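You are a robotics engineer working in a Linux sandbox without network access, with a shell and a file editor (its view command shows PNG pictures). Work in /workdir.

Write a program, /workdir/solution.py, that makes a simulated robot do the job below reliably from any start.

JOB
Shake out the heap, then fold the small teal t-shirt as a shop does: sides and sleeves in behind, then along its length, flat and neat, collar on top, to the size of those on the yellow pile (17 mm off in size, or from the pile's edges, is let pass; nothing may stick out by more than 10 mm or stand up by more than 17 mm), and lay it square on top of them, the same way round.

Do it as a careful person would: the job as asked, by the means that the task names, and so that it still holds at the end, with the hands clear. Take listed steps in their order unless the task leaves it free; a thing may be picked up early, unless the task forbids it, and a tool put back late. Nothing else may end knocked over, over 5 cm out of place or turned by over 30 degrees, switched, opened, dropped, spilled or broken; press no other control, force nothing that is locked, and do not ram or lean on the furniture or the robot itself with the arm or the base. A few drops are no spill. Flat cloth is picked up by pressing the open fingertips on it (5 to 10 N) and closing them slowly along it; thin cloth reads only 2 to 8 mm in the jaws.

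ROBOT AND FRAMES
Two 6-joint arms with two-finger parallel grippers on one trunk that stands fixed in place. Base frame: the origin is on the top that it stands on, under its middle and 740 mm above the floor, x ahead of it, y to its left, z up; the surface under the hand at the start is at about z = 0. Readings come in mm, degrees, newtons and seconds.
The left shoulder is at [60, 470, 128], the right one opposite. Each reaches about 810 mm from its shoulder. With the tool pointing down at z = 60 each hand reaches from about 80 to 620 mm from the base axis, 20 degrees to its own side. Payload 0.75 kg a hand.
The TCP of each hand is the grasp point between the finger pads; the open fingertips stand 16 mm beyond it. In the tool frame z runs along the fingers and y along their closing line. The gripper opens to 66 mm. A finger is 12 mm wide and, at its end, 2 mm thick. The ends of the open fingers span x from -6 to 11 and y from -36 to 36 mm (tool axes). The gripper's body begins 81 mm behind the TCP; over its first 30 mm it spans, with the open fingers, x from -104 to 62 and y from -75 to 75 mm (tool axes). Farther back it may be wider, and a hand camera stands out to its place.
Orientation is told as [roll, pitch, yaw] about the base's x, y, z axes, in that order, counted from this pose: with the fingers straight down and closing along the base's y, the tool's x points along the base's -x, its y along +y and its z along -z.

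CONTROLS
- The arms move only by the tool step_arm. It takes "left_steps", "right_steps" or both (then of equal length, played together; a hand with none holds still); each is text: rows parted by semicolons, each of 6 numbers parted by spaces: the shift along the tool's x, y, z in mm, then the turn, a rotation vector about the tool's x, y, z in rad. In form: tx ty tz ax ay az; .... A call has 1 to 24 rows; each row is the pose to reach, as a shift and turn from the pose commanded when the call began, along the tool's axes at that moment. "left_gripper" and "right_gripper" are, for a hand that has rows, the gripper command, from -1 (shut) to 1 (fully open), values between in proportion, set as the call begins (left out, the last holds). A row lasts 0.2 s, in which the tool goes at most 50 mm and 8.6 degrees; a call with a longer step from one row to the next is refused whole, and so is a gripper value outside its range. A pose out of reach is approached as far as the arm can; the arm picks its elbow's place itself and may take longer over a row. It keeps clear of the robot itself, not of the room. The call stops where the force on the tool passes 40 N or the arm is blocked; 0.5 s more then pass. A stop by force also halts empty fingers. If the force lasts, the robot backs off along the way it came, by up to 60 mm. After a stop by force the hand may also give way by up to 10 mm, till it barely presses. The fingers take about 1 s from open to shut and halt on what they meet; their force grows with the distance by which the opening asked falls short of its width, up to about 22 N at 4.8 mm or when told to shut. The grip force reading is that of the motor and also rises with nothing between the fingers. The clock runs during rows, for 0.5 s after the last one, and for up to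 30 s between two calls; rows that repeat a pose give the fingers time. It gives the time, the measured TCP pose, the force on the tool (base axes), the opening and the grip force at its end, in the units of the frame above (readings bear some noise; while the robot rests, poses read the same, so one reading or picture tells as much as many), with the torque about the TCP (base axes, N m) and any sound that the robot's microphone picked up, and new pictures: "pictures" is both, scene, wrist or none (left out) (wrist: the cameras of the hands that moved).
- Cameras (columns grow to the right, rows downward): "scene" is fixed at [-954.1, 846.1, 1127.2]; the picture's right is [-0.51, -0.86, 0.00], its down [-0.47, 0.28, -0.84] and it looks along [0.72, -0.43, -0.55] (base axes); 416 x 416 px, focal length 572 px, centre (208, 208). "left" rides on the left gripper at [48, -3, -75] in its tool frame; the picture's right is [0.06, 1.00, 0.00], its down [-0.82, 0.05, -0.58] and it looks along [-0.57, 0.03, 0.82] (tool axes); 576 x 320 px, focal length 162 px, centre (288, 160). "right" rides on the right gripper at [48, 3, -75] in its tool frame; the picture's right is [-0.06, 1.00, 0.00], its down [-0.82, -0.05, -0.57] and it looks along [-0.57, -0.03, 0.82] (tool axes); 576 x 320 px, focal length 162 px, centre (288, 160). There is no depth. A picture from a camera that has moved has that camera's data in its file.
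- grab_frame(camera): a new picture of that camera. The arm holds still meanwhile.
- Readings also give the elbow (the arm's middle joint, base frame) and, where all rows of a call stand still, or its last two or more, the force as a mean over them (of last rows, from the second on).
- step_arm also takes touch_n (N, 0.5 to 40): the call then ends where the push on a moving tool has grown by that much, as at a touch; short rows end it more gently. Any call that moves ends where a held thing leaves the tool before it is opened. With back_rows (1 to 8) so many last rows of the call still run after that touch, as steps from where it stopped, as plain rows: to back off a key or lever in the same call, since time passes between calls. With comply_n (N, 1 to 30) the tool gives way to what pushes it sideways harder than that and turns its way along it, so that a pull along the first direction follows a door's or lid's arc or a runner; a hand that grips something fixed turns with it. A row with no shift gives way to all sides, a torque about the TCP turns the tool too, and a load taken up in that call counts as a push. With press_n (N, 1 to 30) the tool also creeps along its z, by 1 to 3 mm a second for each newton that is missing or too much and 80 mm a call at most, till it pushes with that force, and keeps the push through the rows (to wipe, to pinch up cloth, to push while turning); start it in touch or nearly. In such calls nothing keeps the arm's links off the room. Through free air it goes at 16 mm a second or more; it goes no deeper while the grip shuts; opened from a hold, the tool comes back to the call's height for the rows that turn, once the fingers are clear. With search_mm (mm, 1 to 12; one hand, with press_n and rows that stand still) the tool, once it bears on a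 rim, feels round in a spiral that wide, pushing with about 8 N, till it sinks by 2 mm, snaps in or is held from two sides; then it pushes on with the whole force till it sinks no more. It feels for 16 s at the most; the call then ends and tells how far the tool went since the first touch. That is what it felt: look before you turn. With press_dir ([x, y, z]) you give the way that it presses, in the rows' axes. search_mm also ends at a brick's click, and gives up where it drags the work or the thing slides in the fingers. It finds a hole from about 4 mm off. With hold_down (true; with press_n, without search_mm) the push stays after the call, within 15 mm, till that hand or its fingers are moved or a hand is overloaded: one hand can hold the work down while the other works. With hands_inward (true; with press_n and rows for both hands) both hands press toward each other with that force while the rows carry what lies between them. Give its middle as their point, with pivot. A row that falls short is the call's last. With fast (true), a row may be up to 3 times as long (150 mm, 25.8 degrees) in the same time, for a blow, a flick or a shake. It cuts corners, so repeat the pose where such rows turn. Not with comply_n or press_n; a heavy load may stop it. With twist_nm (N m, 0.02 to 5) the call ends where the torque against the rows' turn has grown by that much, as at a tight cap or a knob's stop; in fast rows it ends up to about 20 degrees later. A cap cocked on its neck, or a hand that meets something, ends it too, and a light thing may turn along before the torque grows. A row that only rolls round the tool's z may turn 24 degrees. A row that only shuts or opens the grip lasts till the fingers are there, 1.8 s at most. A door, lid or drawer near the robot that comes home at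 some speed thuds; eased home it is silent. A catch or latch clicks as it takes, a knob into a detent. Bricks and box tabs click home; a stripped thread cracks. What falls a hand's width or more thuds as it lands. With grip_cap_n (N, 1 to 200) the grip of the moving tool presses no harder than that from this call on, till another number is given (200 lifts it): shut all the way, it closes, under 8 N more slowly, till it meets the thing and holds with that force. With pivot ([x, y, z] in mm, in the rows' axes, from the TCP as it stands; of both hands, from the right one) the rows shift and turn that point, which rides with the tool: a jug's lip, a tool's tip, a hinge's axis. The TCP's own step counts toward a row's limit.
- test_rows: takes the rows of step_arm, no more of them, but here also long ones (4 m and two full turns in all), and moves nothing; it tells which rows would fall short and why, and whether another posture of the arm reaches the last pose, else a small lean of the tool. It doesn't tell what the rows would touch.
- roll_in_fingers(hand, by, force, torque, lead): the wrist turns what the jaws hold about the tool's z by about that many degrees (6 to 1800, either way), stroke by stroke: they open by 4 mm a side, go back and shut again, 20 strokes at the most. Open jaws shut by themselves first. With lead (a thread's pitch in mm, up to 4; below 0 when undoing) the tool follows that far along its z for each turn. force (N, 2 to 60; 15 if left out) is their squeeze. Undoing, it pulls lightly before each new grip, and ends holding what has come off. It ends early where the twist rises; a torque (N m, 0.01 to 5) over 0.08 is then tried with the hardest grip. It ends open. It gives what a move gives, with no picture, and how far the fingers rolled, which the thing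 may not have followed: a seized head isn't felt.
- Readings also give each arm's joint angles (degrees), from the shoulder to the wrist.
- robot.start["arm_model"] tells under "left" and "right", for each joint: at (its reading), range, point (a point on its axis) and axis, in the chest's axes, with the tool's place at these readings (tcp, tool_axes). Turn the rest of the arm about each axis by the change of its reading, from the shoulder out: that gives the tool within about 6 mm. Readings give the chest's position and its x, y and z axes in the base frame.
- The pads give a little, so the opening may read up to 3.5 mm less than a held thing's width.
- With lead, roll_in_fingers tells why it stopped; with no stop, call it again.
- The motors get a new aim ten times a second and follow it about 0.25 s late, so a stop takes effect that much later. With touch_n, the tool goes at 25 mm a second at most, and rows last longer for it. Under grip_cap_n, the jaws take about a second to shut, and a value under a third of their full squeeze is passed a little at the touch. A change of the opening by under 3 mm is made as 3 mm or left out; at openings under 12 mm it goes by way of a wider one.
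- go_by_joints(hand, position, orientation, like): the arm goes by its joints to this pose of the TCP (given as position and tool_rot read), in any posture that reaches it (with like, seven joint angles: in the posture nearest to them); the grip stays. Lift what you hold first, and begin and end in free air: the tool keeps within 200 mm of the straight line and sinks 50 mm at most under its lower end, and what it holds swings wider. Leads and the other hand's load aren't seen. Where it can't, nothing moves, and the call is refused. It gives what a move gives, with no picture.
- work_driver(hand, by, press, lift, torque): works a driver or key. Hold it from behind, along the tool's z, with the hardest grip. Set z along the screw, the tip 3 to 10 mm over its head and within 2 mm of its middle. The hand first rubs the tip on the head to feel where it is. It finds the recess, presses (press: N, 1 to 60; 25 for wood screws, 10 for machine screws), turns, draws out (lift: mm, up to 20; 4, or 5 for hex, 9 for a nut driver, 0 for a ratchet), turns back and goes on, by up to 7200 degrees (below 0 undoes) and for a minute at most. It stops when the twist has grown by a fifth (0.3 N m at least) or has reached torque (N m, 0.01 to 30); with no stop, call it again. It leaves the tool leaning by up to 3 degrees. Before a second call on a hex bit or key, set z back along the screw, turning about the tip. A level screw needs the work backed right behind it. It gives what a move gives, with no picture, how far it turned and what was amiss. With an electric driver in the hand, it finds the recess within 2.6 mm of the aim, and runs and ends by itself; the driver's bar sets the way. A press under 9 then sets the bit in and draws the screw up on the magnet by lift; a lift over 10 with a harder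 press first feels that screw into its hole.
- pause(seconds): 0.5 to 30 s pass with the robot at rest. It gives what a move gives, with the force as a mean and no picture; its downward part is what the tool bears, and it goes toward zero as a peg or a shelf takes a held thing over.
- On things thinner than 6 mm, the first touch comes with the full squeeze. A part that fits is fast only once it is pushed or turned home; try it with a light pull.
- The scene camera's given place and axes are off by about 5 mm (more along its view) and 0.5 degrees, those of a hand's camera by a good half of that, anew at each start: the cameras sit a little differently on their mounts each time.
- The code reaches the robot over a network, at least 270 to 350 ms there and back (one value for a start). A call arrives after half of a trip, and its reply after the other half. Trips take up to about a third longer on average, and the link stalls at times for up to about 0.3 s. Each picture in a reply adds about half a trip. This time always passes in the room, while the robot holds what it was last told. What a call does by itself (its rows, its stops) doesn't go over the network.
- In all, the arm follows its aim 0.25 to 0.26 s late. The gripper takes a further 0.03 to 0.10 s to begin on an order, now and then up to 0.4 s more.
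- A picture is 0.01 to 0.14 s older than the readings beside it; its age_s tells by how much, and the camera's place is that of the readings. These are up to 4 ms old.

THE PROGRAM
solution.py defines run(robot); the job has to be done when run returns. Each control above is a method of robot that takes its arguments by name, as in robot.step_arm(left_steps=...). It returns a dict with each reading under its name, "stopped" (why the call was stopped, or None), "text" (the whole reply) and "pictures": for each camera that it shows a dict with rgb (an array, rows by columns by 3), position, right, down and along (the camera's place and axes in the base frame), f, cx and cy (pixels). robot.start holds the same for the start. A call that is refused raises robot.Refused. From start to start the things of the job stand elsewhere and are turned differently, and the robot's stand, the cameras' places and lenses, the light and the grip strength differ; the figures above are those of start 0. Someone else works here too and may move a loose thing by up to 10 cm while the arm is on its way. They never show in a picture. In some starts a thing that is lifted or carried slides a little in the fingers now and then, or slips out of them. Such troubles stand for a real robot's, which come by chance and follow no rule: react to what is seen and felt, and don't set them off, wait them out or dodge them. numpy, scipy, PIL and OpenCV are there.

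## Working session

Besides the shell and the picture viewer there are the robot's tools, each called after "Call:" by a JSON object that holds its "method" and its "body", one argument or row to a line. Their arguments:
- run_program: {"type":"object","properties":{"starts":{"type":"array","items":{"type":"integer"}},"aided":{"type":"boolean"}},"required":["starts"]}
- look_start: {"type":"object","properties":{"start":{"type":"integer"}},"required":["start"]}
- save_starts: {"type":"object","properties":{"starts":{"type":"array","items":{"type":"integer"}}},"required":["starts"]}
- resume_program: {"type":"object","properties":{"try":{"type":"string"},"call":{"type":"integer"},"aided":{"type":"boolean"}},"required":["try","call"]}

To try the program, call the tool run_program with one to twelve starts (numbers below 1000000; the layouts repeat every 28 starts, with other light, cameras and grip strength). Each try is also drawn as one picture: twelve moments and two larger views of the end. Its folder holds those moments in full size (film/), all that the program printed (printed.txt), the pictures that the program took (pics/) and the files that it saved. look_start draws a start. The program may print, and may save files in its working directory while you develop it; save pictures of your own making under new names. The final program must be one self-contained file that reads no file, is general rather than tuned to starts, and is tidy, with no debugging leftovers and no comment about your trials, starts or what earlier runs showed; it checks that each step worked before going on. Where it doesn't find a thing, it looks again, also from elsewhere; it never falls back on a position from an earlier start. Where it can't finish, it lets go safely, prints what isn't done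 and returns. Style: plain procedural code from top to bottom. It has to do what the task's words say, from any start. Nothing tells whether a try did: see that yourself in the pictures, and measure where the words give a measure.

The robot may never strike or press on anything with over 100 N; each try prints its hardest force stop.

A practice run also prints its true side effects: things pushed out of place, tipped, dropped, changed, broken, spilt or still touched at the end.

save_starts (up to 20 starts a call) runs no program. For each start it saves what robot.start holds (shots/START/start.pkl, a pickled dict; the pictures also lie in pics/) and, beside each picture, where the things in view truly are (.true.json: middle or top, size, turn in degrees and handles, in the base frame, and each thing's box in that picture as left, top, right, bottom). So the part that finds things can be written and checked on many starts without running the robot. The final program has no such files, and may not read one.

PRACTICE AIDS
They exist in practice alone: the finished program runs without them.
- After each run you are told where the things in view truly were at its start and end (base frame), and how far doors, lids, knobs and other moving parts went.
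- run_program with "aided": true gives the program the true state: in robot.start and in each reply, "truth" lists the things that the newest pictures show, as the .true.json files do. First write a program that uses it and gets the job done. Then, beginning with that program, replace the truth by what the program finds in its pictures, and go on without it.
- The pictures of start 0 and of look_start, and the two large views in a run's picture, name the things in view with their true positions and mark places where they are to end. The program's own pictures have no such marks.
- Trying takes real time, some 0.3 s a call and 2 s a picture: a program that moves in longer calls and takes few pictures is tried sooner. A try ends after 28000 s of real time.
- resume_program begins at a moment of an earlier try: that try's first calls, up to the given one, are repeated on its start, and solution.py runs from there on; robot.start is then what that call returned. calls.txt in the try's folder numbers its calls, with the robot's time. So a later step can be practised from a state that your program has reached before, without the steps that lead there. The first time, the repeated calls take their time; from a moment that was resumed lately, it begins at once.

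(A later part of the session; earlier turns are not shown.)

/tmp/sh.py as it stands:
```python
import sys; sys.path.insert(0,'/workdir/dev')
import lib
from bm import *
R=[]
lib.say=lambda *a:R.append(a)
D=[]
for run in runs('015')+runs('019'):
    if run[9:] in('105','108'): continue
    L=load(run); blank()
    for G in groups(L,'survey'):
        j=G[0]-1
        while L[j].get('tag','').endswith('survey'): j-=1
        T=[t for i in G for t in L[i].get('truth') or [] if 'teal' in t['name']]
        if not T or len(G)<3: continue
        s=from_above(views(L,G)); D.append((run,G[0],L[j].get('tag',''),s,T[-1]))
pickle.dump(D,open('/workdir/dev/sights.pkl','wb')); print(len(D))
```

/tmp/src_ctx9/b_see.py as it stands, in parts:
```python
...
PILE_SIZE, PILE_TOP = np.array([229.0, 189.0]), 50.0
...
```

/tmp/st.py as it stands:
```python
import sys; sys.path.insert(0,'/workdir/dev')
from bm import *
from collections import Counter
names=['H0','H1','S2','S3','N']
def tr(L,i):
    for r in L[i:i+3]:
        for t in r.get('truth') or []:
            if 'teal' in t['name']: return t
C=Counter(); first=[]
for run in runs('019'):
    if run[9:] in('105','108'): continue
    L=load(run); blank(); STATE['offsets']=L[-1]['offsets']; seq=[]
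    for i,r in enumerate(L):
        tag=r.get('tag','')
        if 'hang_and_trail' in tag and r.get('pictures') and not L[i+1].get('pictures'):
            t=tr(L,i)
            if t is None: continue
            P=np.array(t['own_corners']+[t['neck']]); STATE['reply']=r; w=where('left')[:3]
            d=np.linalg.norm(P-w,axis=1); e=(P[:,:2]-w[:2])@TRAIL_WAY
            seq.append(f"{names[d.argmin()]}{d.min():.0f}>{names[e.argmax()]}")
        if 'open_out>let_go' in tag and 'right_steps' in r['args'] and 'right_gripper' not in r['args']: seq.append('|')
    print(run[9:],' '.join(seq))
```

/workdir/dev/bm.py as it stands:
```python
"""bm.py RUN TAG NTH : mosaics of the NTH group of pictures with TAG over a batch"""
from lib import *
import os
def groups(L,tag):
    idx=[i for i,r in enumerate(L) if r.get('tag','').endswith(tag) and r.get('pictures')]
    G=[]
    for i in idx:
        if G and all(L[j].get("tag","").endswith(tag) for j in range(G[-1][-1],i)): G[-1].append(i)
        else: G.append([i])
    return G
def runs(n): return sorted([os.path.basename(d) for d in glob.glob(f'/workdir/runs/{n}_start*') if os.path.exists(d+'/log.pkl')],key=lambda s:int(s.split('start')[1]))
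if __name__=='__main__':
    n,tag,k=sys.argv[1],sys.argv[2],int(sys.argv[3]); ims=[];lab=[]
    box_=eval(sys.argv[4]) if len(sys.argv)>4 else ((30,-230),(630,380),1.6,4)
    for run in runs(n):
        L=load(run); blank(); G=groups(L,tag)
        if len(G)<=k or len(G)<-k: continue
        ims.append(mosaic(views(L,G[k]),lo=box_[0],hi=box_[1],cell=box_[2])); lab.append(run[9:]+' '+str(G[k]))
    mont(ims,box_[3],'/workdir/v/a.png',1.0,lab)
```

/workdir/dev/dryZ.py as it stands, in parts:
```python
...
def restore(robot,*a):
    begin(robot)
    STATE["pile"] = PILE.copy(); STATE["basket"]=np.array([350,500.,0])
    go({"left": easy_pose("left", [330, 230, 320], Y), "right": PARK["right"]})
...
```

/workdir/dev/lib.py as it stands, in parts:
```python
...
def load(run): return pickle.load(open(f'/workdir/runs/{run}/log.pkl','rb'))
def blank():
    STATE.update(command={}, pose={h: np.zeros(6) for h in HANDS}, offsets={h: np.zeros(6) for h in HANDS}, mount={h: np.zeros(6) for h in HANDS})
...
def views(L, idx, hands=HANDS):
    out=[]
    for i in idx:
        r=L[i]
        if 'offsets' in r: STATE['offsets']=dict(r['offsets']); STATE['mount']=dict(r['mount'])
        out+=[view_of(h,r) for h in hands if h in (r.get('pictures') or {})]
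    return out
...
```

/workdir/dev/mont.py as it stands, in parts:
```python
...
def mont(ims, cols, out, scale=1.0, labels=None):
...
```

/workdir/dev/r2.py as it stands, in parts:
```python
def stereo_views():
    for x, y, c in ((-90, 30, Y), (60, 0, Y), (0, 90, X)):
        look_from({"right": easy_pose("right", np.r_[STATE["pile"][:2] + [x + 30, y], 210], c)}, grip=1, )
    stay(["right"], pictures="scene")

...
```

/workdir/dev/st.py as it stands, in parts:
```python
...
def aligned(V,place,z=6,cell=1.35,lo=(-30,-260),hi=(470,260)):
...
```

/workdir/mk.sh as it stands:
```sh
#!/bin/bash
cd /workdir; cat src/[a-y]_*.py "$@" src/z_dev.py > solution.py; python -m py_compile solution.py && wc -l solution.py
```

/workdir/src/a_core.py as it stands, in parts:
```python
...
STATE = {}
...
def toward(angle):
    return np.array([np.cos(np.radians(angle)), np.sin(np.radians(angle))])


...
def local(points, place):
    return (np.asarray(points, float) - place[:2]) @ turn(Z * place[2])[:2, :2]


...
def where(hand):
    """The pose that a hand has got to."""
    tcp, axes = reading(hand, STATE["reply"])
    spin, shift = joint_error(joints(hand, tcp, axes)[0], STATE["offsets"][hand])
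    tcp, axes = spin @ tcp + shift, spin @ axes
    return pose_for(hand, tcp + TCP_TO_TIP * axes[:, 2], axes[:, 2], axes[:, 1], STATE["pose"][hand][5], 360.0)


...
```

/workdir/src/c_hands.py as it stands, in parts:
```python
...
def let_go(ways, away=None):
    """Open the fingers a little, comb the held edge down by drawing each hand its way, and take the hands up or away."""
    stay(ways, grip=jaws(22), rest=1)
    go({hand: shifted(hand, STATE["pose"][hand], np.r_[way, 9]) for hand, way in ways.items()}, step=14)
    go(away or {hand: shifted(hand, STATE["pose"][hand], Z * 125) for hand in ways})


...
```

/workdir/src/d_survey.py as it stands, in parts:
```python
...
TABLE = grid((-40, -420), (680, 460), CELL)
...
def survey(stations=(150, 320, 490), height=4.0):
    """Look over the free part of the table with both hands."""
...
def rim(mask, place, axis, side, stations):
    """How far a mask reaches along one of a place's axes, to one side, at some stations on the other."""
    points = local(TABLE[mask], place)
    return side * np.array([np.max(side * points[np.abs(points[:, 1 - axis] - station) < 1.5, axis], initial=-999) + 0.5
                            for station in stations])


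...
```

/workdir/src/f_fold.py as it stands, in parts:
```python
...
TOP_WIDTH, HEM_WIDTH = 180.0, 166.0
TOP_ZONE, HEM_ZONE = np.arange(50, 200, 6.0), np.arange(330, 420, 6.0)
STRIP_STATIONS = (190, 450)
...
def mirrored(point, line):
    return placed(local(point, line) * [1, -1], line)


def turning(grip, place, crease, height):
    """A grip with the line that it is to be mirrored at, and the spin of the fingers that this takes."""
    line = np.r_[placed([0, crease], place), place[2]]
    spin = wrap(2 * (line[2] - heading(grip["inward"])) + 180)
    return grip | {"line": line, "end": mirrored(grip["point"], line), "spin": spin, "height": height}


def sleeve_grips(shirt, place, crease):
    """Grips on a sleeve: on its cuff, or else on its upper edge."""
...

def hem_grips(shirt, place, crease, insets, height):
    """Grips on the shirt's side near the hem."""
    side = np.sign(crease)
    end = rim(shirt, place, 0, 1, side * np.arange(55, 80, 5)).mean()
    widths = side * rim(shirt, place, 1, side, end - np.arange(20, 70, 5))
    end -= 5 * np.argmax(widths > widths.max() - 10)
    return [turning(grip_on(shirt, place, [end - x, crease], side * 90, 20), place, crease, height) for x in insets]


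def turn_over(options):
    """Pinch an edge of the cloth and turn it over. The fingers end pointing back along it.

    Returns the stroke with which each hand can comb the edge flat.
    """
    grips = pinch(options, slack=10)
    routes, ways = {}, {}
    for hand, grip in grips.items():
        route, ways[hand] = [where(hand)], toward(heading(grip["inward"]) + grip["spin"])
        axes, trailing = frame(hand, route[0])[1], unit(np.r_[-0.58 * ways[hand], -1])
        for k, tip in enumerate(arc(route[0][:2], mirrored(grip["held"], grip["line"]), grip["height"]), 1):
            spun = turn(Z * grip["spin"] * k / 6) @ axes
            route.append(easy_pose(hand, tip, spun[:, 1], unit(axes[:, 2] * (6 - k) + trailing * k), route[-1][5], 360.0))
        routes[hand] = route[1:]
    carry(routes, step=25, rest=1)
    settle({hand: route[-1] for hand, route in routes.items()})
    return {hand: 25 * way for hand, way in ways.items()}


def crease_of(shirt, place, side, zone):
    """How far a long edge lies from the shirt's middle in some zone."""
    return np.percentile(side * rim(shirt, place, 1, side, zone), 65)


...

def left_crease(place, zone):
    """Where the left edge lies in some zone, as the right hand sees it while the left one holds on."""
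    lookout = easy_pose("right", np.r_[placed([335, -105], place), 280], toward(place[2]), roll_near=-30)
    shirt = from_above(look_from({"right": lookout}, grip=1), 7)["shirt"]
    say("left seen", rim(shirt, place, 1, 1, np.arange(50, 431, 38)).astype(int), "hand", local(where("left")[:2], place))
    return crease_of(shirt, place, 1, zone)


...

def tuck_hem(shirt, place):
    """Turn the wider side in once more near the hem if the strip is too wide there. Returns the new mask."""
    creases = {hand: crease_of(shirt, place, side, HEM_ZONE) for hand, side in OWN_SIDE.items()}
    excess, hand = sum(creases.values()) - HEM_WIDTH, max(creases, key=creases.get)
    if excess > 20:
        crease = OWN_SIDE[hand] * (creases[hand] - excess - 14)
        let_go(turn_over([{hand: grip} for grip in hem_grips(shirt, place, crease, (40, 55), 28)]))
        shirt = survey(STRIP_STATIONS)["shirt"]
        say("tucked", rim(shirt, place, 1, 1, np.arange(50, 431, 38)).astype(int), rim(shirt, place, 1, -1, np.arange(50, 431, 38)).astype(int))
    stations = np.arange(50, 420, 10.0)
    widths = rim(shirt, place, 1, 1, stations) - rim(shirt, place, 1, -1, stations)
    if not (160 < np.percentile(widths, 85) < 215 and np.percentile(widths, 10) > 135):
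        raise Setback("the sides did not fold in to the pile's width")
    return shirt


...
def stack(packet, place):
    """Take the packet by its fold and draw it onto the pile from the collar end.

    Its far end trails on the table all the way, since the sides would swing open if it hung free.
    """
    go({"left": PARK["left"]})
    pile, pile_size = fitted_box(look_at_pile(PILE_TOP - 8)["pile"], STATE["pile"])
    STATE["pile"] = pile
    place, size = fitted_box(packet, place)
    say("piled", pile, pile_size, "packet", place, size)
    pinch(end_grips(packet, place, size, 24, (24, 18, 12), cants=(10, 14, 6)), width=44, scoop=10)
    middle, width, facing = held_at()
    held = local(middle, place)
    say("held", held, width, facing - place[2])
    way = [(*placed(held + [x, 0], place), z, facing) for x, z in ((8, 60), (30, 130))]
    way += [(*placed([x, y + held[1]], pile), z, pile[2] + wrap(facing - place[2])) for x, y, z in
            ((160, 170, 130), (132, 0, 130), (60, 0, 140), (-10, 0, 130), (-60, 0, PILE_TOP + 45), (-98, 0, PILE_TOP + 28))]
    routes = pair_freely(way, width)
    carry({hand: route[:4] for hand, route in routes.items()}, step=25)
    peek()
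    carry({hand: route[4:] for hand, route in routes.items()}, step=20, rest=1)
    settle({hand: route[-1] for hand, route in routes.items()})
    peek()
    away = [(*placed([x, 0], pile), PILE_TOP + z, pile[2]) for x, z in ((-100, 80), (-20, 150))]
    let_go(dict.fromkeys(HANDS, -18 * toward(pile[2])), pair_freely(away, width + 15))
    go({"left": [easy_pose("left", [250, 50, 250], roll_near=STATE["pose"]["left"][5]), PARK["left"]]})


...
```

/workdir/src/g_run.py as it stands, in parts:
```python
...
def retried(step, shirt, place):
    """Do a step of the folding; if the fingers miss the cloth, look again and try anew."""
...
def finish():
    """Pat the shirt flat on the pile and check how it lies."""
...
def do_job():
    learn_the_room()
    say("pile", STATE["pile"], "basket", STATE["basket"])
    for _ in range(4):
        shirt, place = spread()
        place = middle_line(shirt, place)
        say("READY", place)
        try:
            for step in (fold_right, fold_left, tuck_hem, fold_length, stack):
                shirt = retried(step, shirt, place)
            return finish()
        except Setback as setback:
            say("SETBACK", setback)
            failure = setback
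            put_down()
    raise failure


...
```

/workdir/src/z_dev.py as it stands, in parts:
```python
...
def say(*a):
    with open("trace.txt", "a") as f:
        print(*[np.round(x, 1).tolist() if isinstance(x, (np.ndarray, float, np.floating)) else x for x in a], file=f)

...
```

View /workdir/v/a.png

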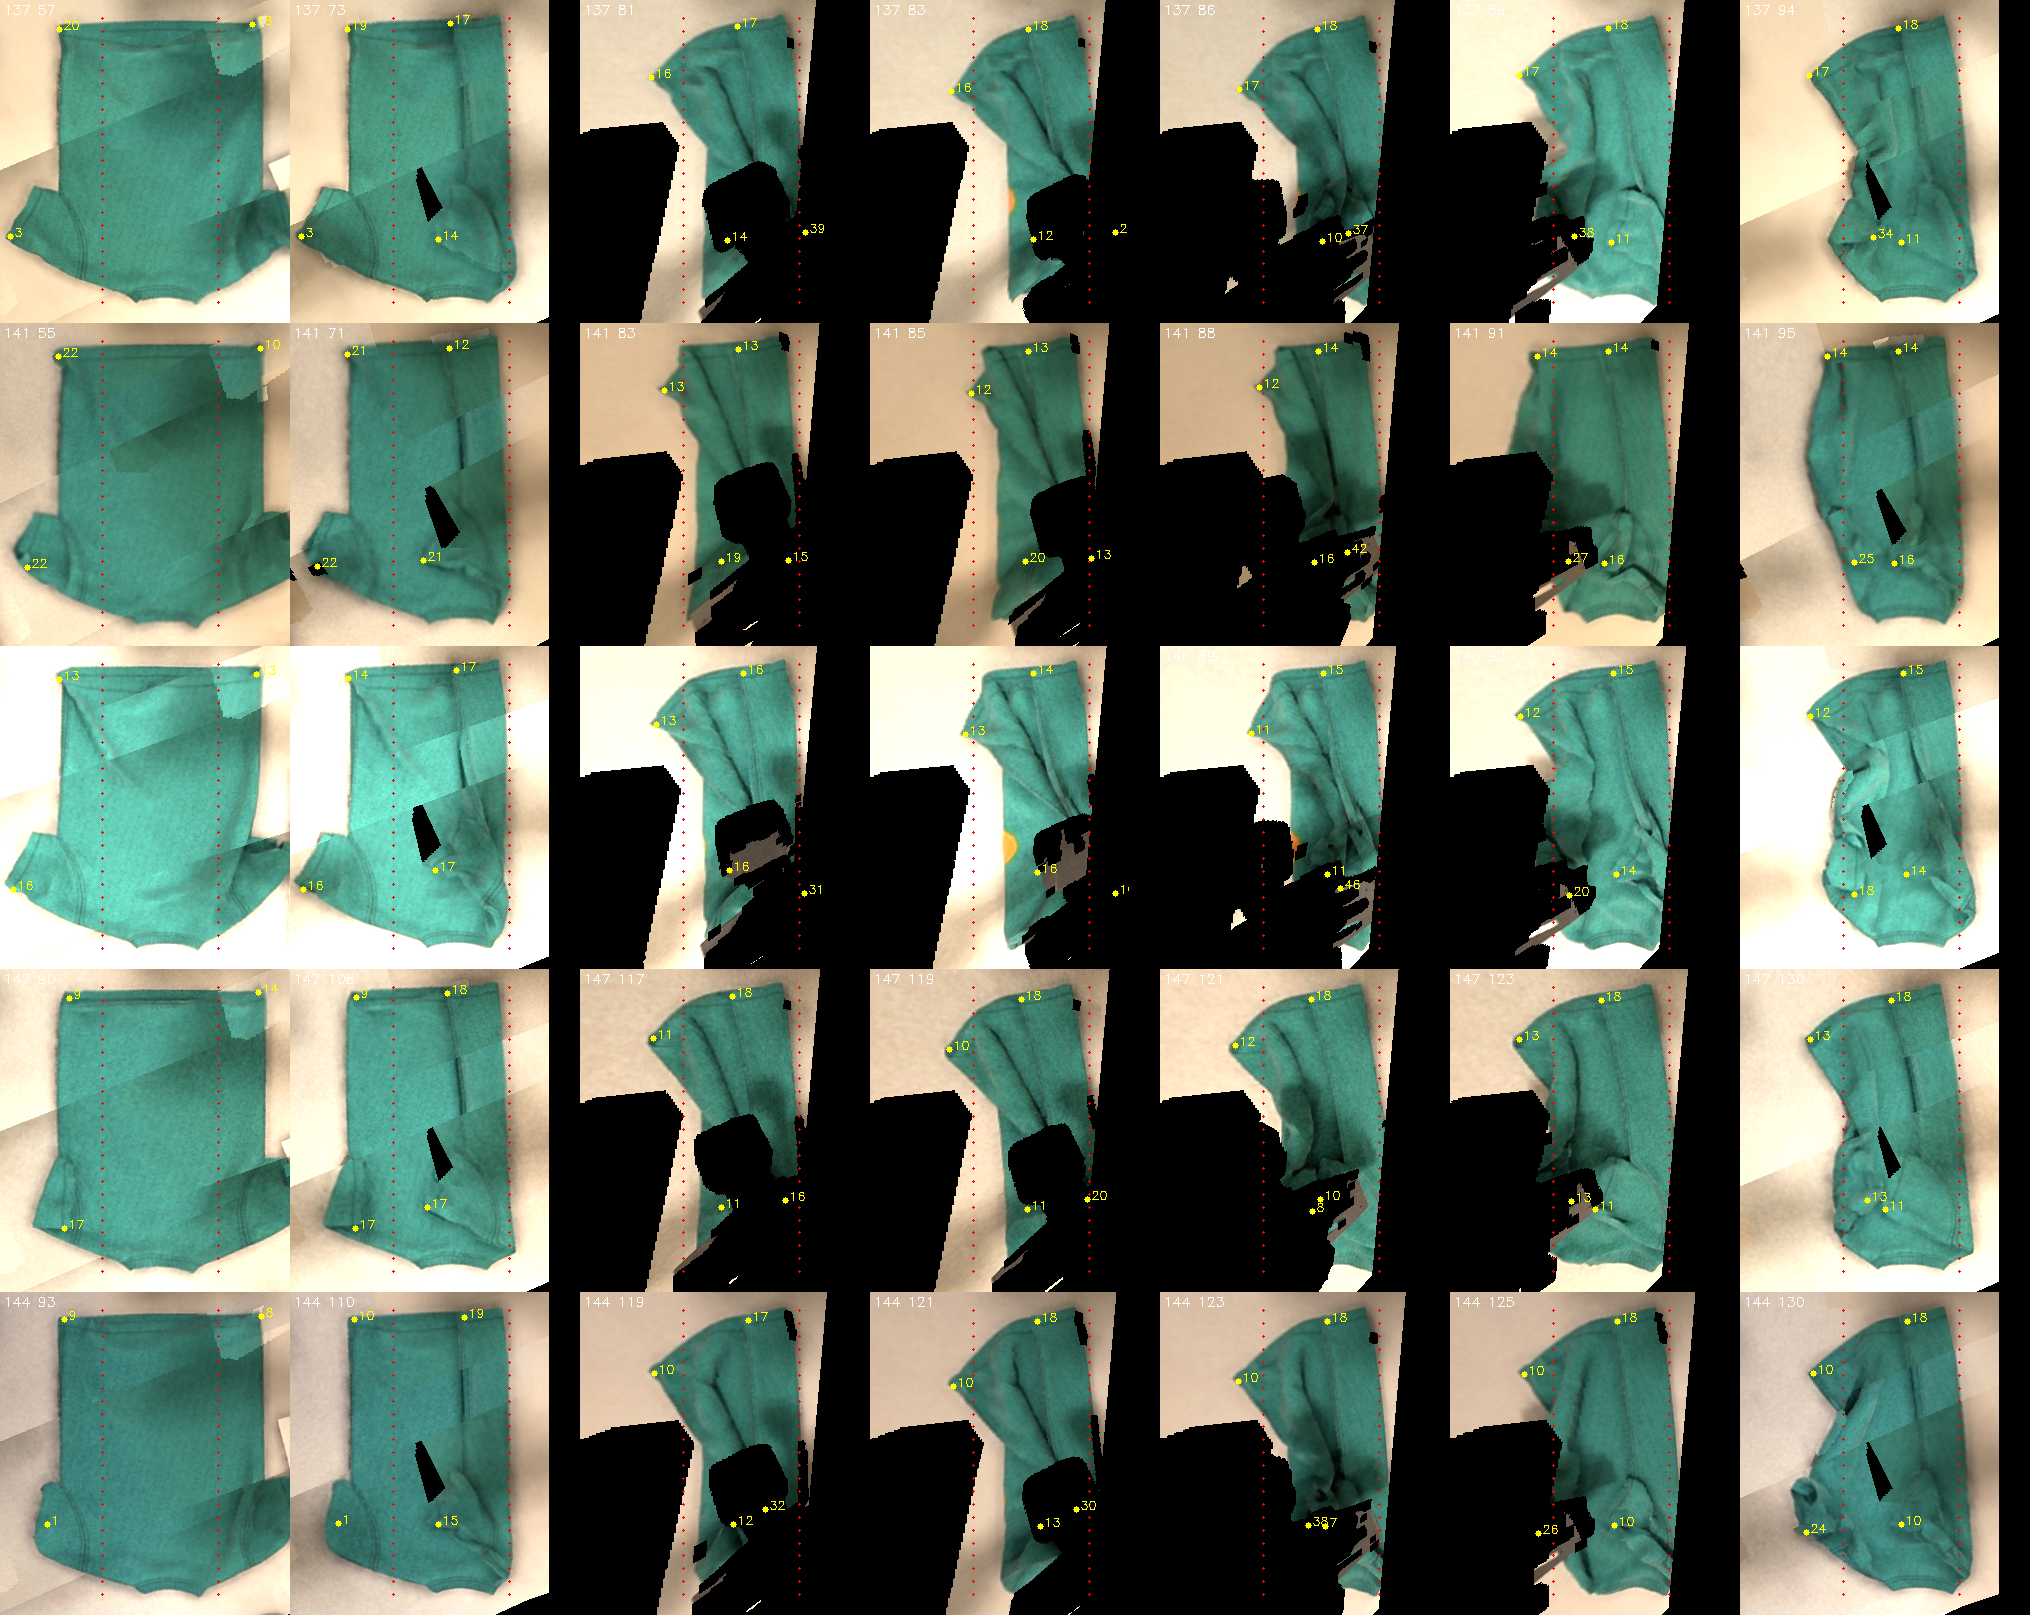

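```bash
cd /workdir; cp -r src /tmp/src_ctx10; python - <<'E'
import re
p='src/f_fold.py'; s=open(p).read()
a=s.index('def left_crease'); b=s.index('def tuck_hem')
s=s[:a]+'''def fold_left_hem(shirt, place):
    """Turn the left side over at the hem. Only one hand reaches this side, so it takes two goes. Returns the new mask."""
    crease = np.clip(HEM_WIDTH - crease_of(shirt, place, -1, HEM_ZONE), 80, 96) - 4
    STATE["flat"] = shirt
    grips = hem_grips(shirt, place, crease, (32, 45, 58), 26)
    let_go(turn_over([{"left": grip | {"astray": 8 * toward(place[2])}} for grip in grips]))
    shirt = survey(STRIP_STATIONS)["shirt"]
    say("left hem", crease, rim(shirt, place, 1, 1, np.arange(50, 431, 38)).astype(int))
    return shirt


def fold_left_sleeve(shirt, place):
    """Turn the left sleeve over to where it belongs, though the first go may have drawn it aside. Returns the new mask."""
    crease = np.clip(TOP_WIDTH - crease_of(shirt, place, -1, TOP_ZONE), 78, 102) - 6
    astray = sleeve_end(shirt, place) - sleeve_end(STATE["flat"], place)
    moved = place + np.r_[astray, 0]
    grips = [turning(grip, place, crease, 30) | {"astray": astray} for grip in sleeve_grips(shirt, moved, crease)]
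    say("left sleeve", crease, "astray", local(place[:2] + astray, place))
    let_go(turn_over([{"left": grip} for grip in grips]))
    shirt = survey(STRIP_STATIONS)["shirt"]
    say("left", rim(shirt, place, 1, 1, np.arange(50, 431, 38)).astype(int))
    say("right", rim(shirt, place, 1, -1, np.arange(50, 431, 38)).astype(int))
    return shirt


'''+s[b:]
s=s.replace('''def hem_grips(''','''def sleeve_end(shirt, place):
    """The middle of the outermost part of the left sleeve."""
    points = TABLE[shirt]
    along, out = local(points, place).T
    out = np.where(along < 250, out, 0)
    return points[out > out.max() - 35].mean(0)


def hem_grips(''')
s=s.replace('''mirrored(grip["held"], grip["line"]), grip["height"]), 1):''','''mirrored(grip["held"] - grip.get("astray", 0), grip["line"]), grip["height"]), 1):''')
open(p,'w').write(s)
p='src/g_run.py'; s=open(p).read()
s=s.replace("(fold_right, fold_left, tuck_hem,","(fold_right, fold_left_hem, fold_left_sleeve, tuck_hem,")
open(p,'w').write(s)
p='src/f_fold.py'; s=open(p).read()
s=s.replace("(-60, 0, PILE_TOP + 45), (-98, 0, PILE_TOP + 28)","(-55, 0, PILE_TOP + 45), (-90, 0, PILE_TOP + 28)")
open(p,'w').write(s)
E
cat > dev/r3.py <<'E'

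def run(robot):
    restore(robot, "032_start137", 74)
    place = np.array([164.0, 132.5, -21.1])
    shirt = survey(STRIP_STATIONS)["shirt"]
    for step in (fold_left_hem, fold_left_sleeve):
        shirt = retried(step, shirt, place)
E
cat dev/dryF.py; cat dev/drysome.sh; sed -n 70,80p runs/032_start137/calls.txt | cut -c1-150; grep -n -E "^\[7[2-6]\]" runs/032_start137/trace.txt
```

```text
import os
LAY=np.load('/workdir/dev/layouts.npy')[int(os.environ.get("LAY","0"))]
PILE=LAY[:3].copy()
OFF=np.array(eval(os.environ.get("OFF","[0,0,0]")),float)
def learn_the_room():
    STATE["cap"] = 9999
    STATE["pile"] = PILE.copy(); STATE["basket"]=LAY[3:].copy()
    go({"left": easy_pose("left", [330, 230, 320], Y), "right": PARK["right"]})
CNT={}
def from_above(views,height=0):
    import inspect
    names=[f.function for f in inspect.stack()]
    AX=folding_place()+OFF; SH=np.vstack([HALF_SHIRT,HALF_SHIRT[::-1]*[1,-1]])
    if "look_at_pile" in names: P=placed(box(212,180),PILE)
    elif "fold_length" in names: P=placed(box(212,180)+[335,0],AX)
    elif "left_crease" in names:
        CNT["c"]=CNT.get("c",0)+1
        P=placed(np.clip(SH,[0,-90],[999,[99,55,96,90][min(CNT["c"]-1,3)]]),AX)
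    elif "tuck_hem" in names: P=placed(np.clip(SH,[0,-90],[999,90]),AX)
    elif "fold_left" in names: P=placed(np.clip(SH,[0,-90],[999,105]),AX)
    elif "fold_right" in names: P=placed(np.clip(SH,[0,-90],[999,999]),AX)
    elif "hang_and_trail" in names: P=placed(box(330,80),np.array([320,100,-46]))
    else:
        CNT["s"]=k=CNT.get("s",0)+1
        if not os.environ.get("FULL"): k+=4
        O=OPEN_PLACE
        P=[0,box(190,130)+[170,160],
           placed([[20,220],[15,-215],[-100,-165],[-220,-175],[-230,-20],[-160,120]],O),
           placed([[20,225],[20,-225],[-30,-225],[-40,-158],[-320,-158],[-320,158],[-40,158],[-30,225]],O),
           placed(np.maximum(SH,[60,-999]),AX), placed(SH,AX+[30,-22,12]), placed(SH,AX)][min(k,6)]
    m=drawn(P, TABLE)>0
    return {"shirt":m,"footprint":m,"pile":m,"print":m&False}
cd /workdir; rm -rf /tmp/dry; mkdir -p /tmp/dry
echo $@ | tr ' ' '\n' | OMP_NUM_THREADS=1 xargs -P 2 -I{} sh -c 'LAY={} python dev/fake.py 015_start1 0 > "/tmp/dry/o_{}.txt" 2>&1'
for k in $@; do f=/tmp/dry/o_$k.txt; echo "$k $(grep -m1 READY "$f") $(grep -h '!!gaps' "$f" | sed 's/ t=.*!!gaps/ /; s/^\[[0-9]*\] //; s/.*>\([a-z_]*>[a-z_]*\)/\1/' | tr '\n' ';' | cut -c1-200) $(grep -h '^   !!' "$f" | cut -c7-90 | head -3 | tr '\n' ';') $(grep -h 'Error\|UNFIN\|SETBACK' "$f" | head -1)"; done
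70 184.5 s step_arm
71 185.7 s step_arm
72 187.2 s step_arm
73 190.3 s step_arm
74 193.2 s step_arm
75 196.6 s step_arm
76 198.5 s step_arm
77 200.1 s step_arm
78 201.6 s step_arm
79 203.7 s step_arm
80 208.8 s step_arm
106:[72] do_job>retried>fold_right>let_go t=187.2 real=1145 l:[242, 124, 153, 28, 8, -105] F[0, 0, -4] o22.2 g0 r:[553, -15, 136, 36, -14, 55] F[2, 2, -3] o21.8 g0 
107:[73] do_job>retried>fold_right>survey t=190.3 real=1149 l:[189, 219, 295, 0, 1, -63] F[-2, 3, -4] o66.0 g0 r:[190, -35, 289, 5, -1, 73] F[-1, -3, -3] o65.6 g0 
109:[74] do_job>retried>fold_right>survey t=193.2 real=1152 l:[450, 218, 295, 9, 0, -33] F[-8, 6, -7] o66.0 g0 r:[449, -37, 293, 35, -1, 42] F[-7, -7, -5] o65.6 g0 
113:[75] do_job>retried>fold_left>turn_over>pinch t=196.6 real=1156 l:[380, 276, 122, -3, -6, 18] F[6, -4, 1] o38.1 g0 r:[333, -294, 272, 0, -1, 1] F[6, 4, 3] o37.6 g0 
114:[76] do_job>retried>fold_left>turn_over>pinch>nip t=198.5 real=1159 l:[384, 278, 31, -1, -6, 18] F[1, -2, 2] o38.1 g0 
```

```bash
cd /workdir; sed -i 's/    elif "left_crease" in names:/    elif "fold_left_hem" in names: P=placed(np.array([[0,-90],[437,-90],[437,90],[189,158],[185,198],[102,243],[76,212],[39,131],[0,52]],float),AX)\n    elif "left_crease" in names:/; s/elif "fold_left" in names/elif "fold_left_sleeve" in names/' dev/dryF.py; ./mk.sh dev/dryF.py; bash dev/drysome.sh 25 1; ./mk.sh dev/r3.py
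```

```text
1532 solution.py
25 READY [144.4, 148.8, -20.1]   
1 READY [143.8, 158.2, -20.5] stack>let_go  8 19 54 ; {'arms': (array([ 127., -283.,  153.]), 13)};{'arms': (array([   4., -296.,  101.]), 8)};{'arms': (array([   8., -298.,  124.]), 13)}; 
1506 solution.py
```

Call:
{"method": "resume_program", "body": {
  "try": "032_start137",
  "call": 74,
  "aided": true
}}

```text
start 137: the program ran to its end; ended at 257 s after 30 calls; force stops 0; side effects: none; picture: runs/033_start137/film.png
truly, at the start (base frame, mm): small teal t-shirt middle [220.0, 182.0, 37.0], its own corners (two of the hem, then the upper outer ends) [[213.0, 249.0, 1.0], [222.0, 191.0, 2.0], [113.0, 148.0, 1.0], [294.0, 237.0, 1.0]], the middle of its top edge [197.0, 139.0, 7.0], 18% lying open; washing basket middle [390.0, 495.0, 45.0], turned -162.0 degrees; folded yellow t-shirt middle [178.0, -225.0, 39.0], turned -86.0 degrees; folded yellow t-shirt middle [179.0, -220.0, 18.0], turned -89.0 degrees; right ironing board middle [175.0, -222.0, 4.0], turned -87.0 degrees
truly, at the end (base frame, mm): small teal t-shirt middle [366.0, 57.0, 9.0], its own corners (two of the hem, then the upper outer ends) [[554.0, -19.0, 24.0], [570.0, -21.0, 21.0], [268.0, 115.0, 8.0], [284.0, 59.0, 31.0]], the middle of its top edge [184.0, 128.0, 2.0], 50% lying open; washing basket middle [390.0, 495.0, 45.0], turned -162.0 degrees; folded yellow t-shirt middle [178.0, -225.0, 39.0], turned -86.0 degrees; folded yellow t-shirt middle [179.0, -220.0, 18.0], turned -89.0 degrees; right ironing board middle [175.0, -222.0, 4.0], turned -87.0 degrees
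```

```bash
cd /workdir; cut -c1-190 runs/033_start137/trace.txt; cat dev/st.py
```

```text
[1] survey t=195.2 real=601 l:[452, 218, 292, 9, 0, -32] F[8, -6, 6] o66.0 g0 r:[451, -36, 290, 36, 0, 42] F[5, 5, 3] o65.6 g0 
      T [[617, 130, 19], [568, -23, 17], [262, 116, 14], [343, 313, 3]] neck [173.0, 122.0, 2.0] top 34.0 open 0.8
[2] survey t=198.1 real=606 l:[192, 219, 293, 0, 1, -62] F[2, -6, 4] o66.0 g0 r:[191, -39, 293, 6, -1, 72] F[-1, 0, 1] o65.6 g0 
      T [[617, 130, 19], [568, -23, 17], [262, 116, 14], [343, 313, 3]] neck [173.0, 122.0, 2.0] top 34.0 open 0.8
[3] retried>fold_left_hem>turn_over>pinch t=201.9 real=610 l:[599, 139, 125, 27, -3, -10] F[-10, 6, -3] o38.1 g0 r:[334, -298, 271, 0, 0, 0] F[5, 2, 2] o37.6 g0 
[4] retried>fold_left_hem>turn_over>pinch>nip t=203.8 real=613 l:[602, 137, 26, 19, -3, -10] F[-11, 7, -1] o38.1 g0 
[5] retried>fold_left_hem>turn_over>pinch>nip t=205.3 real=617 l:[605, 136, 10, 19, -3, -10] F[2, 0, 4] o38.1 g0 
[6] retried>fold_left_hem>turn_over>pinch>nip t=206.7 real=625 l:[605, 134, 5, 19, -3, -10] F[-14, 9, 7] o38.1 g0 
[7] retried>fold_left_hem>turn_over>pinch>nip t=208.3 real=634 l:[606, 133, 5, 19, -2, -10] F[-14, 9, 6] o38.1 g0 
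[8] retried>fold_left_hem>turn_over>pinch>nip t=210.3 real=645 l:[601, 112, 4, 20, -2, -10] F[-8, 6, 7] o2.0 g33 
[9] retried>fold_left_hem>turn_over t=213.9 real=664 l:[543, -2, 19, 35, 27, -20] F[-7, 11, 1] o2.0 g33 
[10] retried>fold_left_hem>turn_over>settle t=215.2 real=673 l:[542, -2, 20, 35, 28, -20] F[-7, 9, 0] o2.0 g33 
[11] retried>fold_left_hem>turn_over>settle t=216.5 real=680 l:[542, -4, 24, 35, 28, -20] F[-5, 8, -1] o2.0 g33 
[12] retried>fold_left_hem>let_go t=218.0 real=689 l:[542, -5, 24, 35, 28, -20] F[-1, 1, 1] o22.0 g0 
[13] retried>fold_left_hem>let_go t=219.3 real=697 l:[531, -29, 33, 39, 28, -19] F[0, 0, 0] o22.0 g0 
[14] retried>fold_left_hem>let_go t=220.8 real=707 l:[531, -29, 143, 47, 29, -14] F[1, 0, -3] o22.0 g0 
[15] retried>fold_left_hem>survey t=223.9 real=711 l:[452, 220, 283, 8, 0, -32] F[0, -1, -2] o66.0 g0 r:[450, -40, 292, 36, 0, 41] F[-6, -7, -5] o65.6 g0 
      T [[555, -19, 25], [570, -21, 22], [270, 118, 14], [390, 286, 3]] neck [186.0, 128.0, 2.0] top 34.0 open 0.6
[16] retried>fold_left_hem>survey t=226.8 real=715 l:[191, 220, 291, 0, 0, -62] F[4, -4, 4] o66.0 g0 r:[190, -39, 295, 6, 0, 73] F[-2, -6, -4] o65.6 g0 
      T [[555, -19, 25], [570, -21, 22], [270, 118, 14], [390, 286, 3]] neck [186.0, 128.0, 2.0] top 34.0 open 0.6
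left hem 76.0 [107, 160, 200, 224, 187, 125, 104, 87, 81, 81, 78]
left sleeve 81.2 astray [43.5, -10.3]
[17] retried>fold_left_sleeve>turn_over>pinch t=230.5 real=719 l:[412, 252, 125, -2, -5, 17] F[-6, 3, -1] o38.1 g0 r:[335, -298, 270, 0, 0, 0] F[5, 4, 2] o37.6 g0 
[18] retried>fold_left_sleeve>turn_over>pinch>nip t=232.4 real=721 l:[418, 250, 32, -1, -6, 17] F[2, -1, 3] o38.1 g0 
[19] retried>fold_left_sleeve>turn_over>pinch>nip t=233.8 real=725 l:[416, 252, 4, -1, -5, 18] F[2, -1, 3] o38.1 g0 
[20] retried>fold_left_sleeve>turn_over>pinch>nip t=235.3 real=733 l:[415, 251, 2, -1, -5, 17] F[0, 2, 14] o37.8 g0 
[21] retried>fold_left_sleeve>turn_over>pinch>nip t=236.7 real=742 l:[415, 251, 2, -1, -5, 18] F[7, 0, 7] o38.3 g1 
[22] retried>fold_left_sleeve>turn_over>pinch>nip t=238.2 real=750 l:[414, 251, 2, 0, -5, 19] F[9, 2, 8] o38.7 g2 
[23] retried>fold_left_sleeve>turn_over>pinch>nip t=239.7 real=759 l:[411, 249, 2, -1, -5, 19] F[10, 3, 8] o38.9 g3 
[24] retried>fold_left_sleeve>turn_over>pinch>nip t=241.7 real=773 l:[386, 223, 2, 0, -5, 18] F[4, 0, 8] o2.2 g33 
[25] retried>fold_left_sleeve>turn_over t=246.0 real=804 l:[284, 51, 27, -25, 11, -64] F[-5, 12, -1] o2.2 g33 
[26] retried>fold_left_sleeve>let_go t=247.5 real=814 l:[284, 51, 27, -26, 11, -65] F[-5, 12, 0] o22.2 g0 
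[27] retried>fold_left_sleeve>let_go t=248.7 real=821 l:[288, 28, 24, -18, 11, -64] F[6, -13, -2] o22.2 g0 
[28] retried>fold_left_sleeve>let_go t=250.4 real=832 l:[285, 27, 145, -6, 10, -61] F[2, -2, -2] o22.2 g0 
[29] retried>fold_left_sleeve>survey t=253.2 real=835 l:[191, 218, 296, 0, 1, -62] F[2, -6, 4] o66.0 g0 r:[188, -39, 293, 6, -1, 73] F[-2, -10, -6] o65.6 g0 
      T [[554, -19, 24], [570, -21, 21], [268, 115, 8], [284, 59, 31]] neck [184.0, 128.0, 2.0] top 39.0 open 0.5
[30] retried>fold_left_sleeve>survey t=256.0 real=839 l:[448, 221, 296, 9, 0, -33] F[-8, 5, -6] o66.0 g0 r:[450, -39, 294, 36, 0, 42] F[-3, -4, -2] o65.6 g0 
      T [[554, -19, 24], [570, -21, 21], [268, 115, 8], [284, 59, 31]] neck [184.0, 128.0, 2.0] top 39.0 open 0.5
left [87, 89, 85, 84, 82, 82, 79, 90, 81, 82, 78]
right [-95, -95, -90, -89, -90, -88, -86, -83, -82, -75, -68]
"""st.py NNN: the shirt at each survey from READY on, in the shirt's frame"""
from sh import *
def aligned(V,place,z=6,cell=1.35,lo=(-30,-260),hi=(470,260)):
    P=grid(lo,hi,cell); X3=raised(placed(P,place),z); acc=0; W=0
    for v in V:
        px=project(v,X3); im=np.stack([sample(v['rgb'][...,k],px) for k in(2,1,0)],-1)
        d=X3-v['eye']; dist=np.linalg.norm(d,axis=-1)
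        w=(sample(~shirt_pixels(v)[2],px)>.99)*((-d[...,2]/dist)**2/dist*300)**8
        acc=acc+im*w[...,None]; W=W+w
    im=np.ascontiguousarray(np.clip(acc/(W[...,None]+1e-20)*1.6,0,255).astype(np.uint8)[::-1,::-1])
    to=lambda p:(int((P[0,-1,1]-p[1])/cell),int((P[-1,0,0]-p[0])/cell))
    for y in(-90,90):
        for x in range(0,441,20): cv2.circle(im,to((x,y)),1,(0,0,255),-1)
    return im,to
if __name__=='__main__':
  ims=[];lab=[]
  for run in runs(sys.argv[1]):
    R=[l for l in open(f'../runs/{run}/trace.txt') if l.startswith('READY')]
    if not R: continue
    place=np.array(eval(R[-1][6:])); L=load(run); blank()
    G=[g for g in groups(L,'survey') if 'fold_' in L[g[0]]['tag'] and 'length' not in L[g[0]]['tag']]
    for g in G[int(sys.argv[2]) if len(sys.argv)>2 else 0:]:
        im,to=aligned(views(L,g),place,lo=(-30,-140),hi=(470,260 if g is not G[-1] else 140),cell=1.1)
        for t in L[g[-1]].get('truth') or []:
            if 'teal' in t['name']:
                for p in t['own_corners']: q=to(local(p[:2],place)); cv2.circle(im,q,3,(0,255,255),-1); cv2.putText(im,'%d'%p[2],(q[0]+4,q[1]),0,0.4,(0,255,255),1)
        ims.append(cv2.copyMakeBorder(im,0,0,364-im.shape[1],0,cv2.BORDER_CONSTANT) if len(sys.argv)<3 else im); lab.append(run[9:]+' %d'%g[0])
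  mont(ims,int(sys.argv[3]) if len(sys.argv)>3 else 6,'/workdir/v/a.png',1.0,lab)
```

```bash
cd /workdir/dev; cat > fs.py <<'E'
"""fs.py RUN [x,y,a]: all surveys of a run in the shirt frame"""
from st import *
ims=[];lab=[]
for run in sys.argv[1].split(','):
    R=[l for l in open(f'../runs/{run}/trace.txt') if l.startswith('READY')]
    place=np.array(eval(sys.argv[2] if len(sys.argv)>2 else R[-1][6:])); L=load(run); blank()
    for g in groups(L,'survey'):
        im,to=aligned(views(L,g),place,lo=(-30,-140),hi=(470,260),cell=0.9)
        for t in L[g[-1]].get('truth') or []:
            if 'teal' in t['name']:
                for p in t['own_corners']: q=to(local(p[:2],place)); cv2.circle(im,q,3,(0,255,255),-1); cv2.putText(im,'%d'%p[2],(q[0]+4,q[1]),0,0.4,(0,255,255),1)
        ims.append(im); lab.append(run[9:]+' %d'%g[0])
mont(ims,4,'/workdir/v/a.png',1.0,lab)
E
python fs.py 033_start137 "[164.0,132.5,-21.1]"
```

```text
(no output)
```

View /workdir/v/a.png

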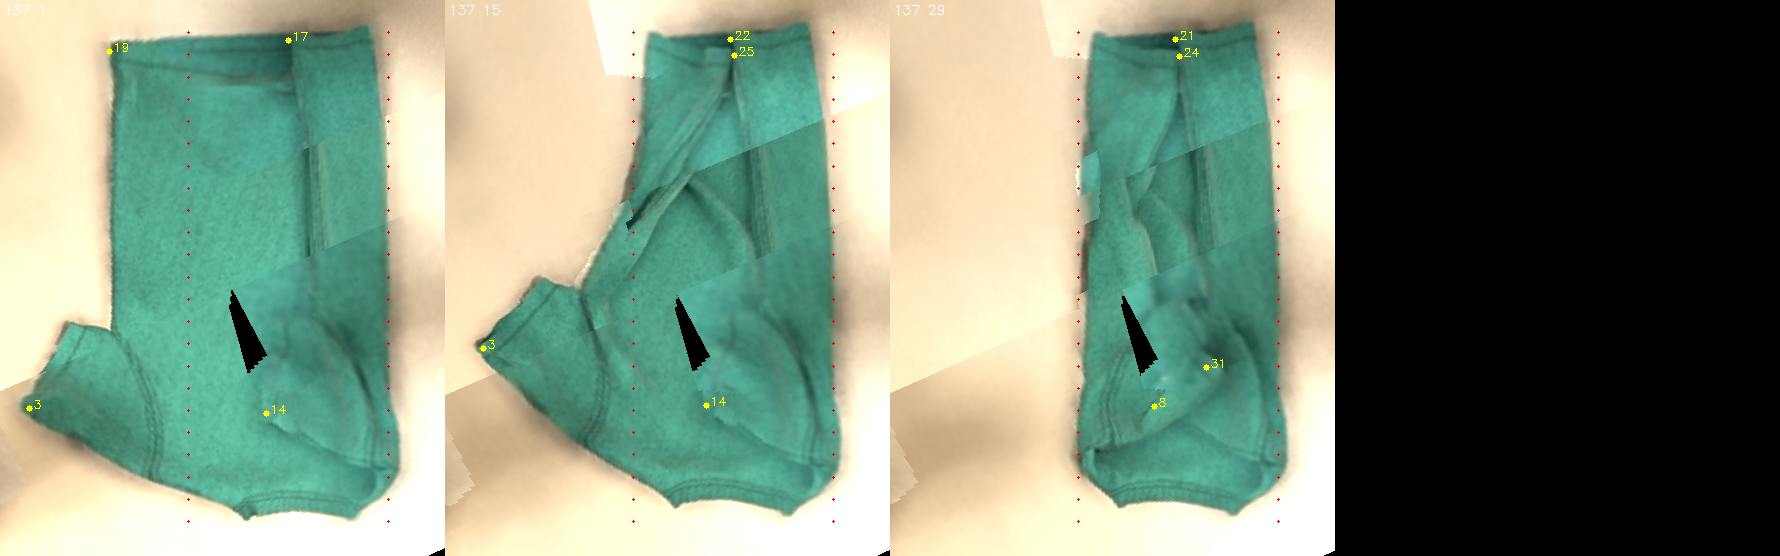

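```bash
cd /workdir; cat > dev/r3.py <<'E'

def run(robot):
    restore(robot, "032_start137", 74)
    place = np.array([164.0, 132.5, -21.1])
    shirt = survey(STRIP_STATIONS)["shirt"]
    for step in (fold_left_hem, fold_left_sleeve, tuck_hem, fold_length, stack):
        shirt = retried(step, shirt, place)
    finish()
    stereo_views()
E
sed -i 's/80, 96) - 4$/80, 96)/' src/f_fold.py; ./mk.sh dev/r3.py
```

```text
1508 solution.py
```

Call:
{"method": "resume_program", "body": {
  "try": "032_start137",
  "call": 74,
  "aided": true
}}

```text
start 137: the program ran to its end; ended at 381 s after 84 calls; force stops 0; side effects: none; picture: runs/034_start137/film.png
truly, at the start (base frame, mm): small teal t-shirt middle [220.0, 182.0, 37.0], its own corners (two of the hem, then the upper outer ends) [[213.0, 249.0, 1.0], [222.0, 191.0, 2.0], [113.0, 148.0, 1.0], [294.0, 237.0, 1.0]], the middle of its top edge [197.0, 139.0, 7.0], 18% lying open; washing basket middle [390.0, 495.0, 45.0], turned -162.0 degrees; folded yellow t-shirt middle [178.0, -225.0, 39.0], turned -86.0 degrees; folded yellow t-shirt middle [179.0, -220.0, 18.0], turned -89.0 degrees; right ironing board middle [175.0, -222.0, 4.0], turned -87.0 degrees
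truly, at the end (base frame, mm): small teal t-shirt middle [154.0, -239.0, 63.0], its own corners (two of the hem, then the upper outer ends) [[246.0, -244.0, 57.0], [256.0, -250.0, 62.0], [166.0, -273.0, 58.0], [116.0, -203.0, 61.0]], the middle of its top edge [267.0, -240.0, 63.0], 27% lying open; washing basket middle [390.0, 495.0, 45.0], turned -162.0 degrees; folded yellow t-shirt middle [173.0, -225.0, 39.0], turned -86.0 degrees; folded yellow t-shirt middle [177.0, -220.0, 18.0], turned -89.0 degrees; right ironing board middle [175.0, -222.0, 4.0], turned -87.0 degrees
EXC Traceback (most recent call last):
  File "solution.py", line 1488, in run
    main(Spy(robot))
    ~~~~^^^^^^^^^^^^
  File "solution.py", line 1428, in run
    stereo_views()
    ^^^^^^^^^^^^
NameError: name 'stereo_views' is not defined
```

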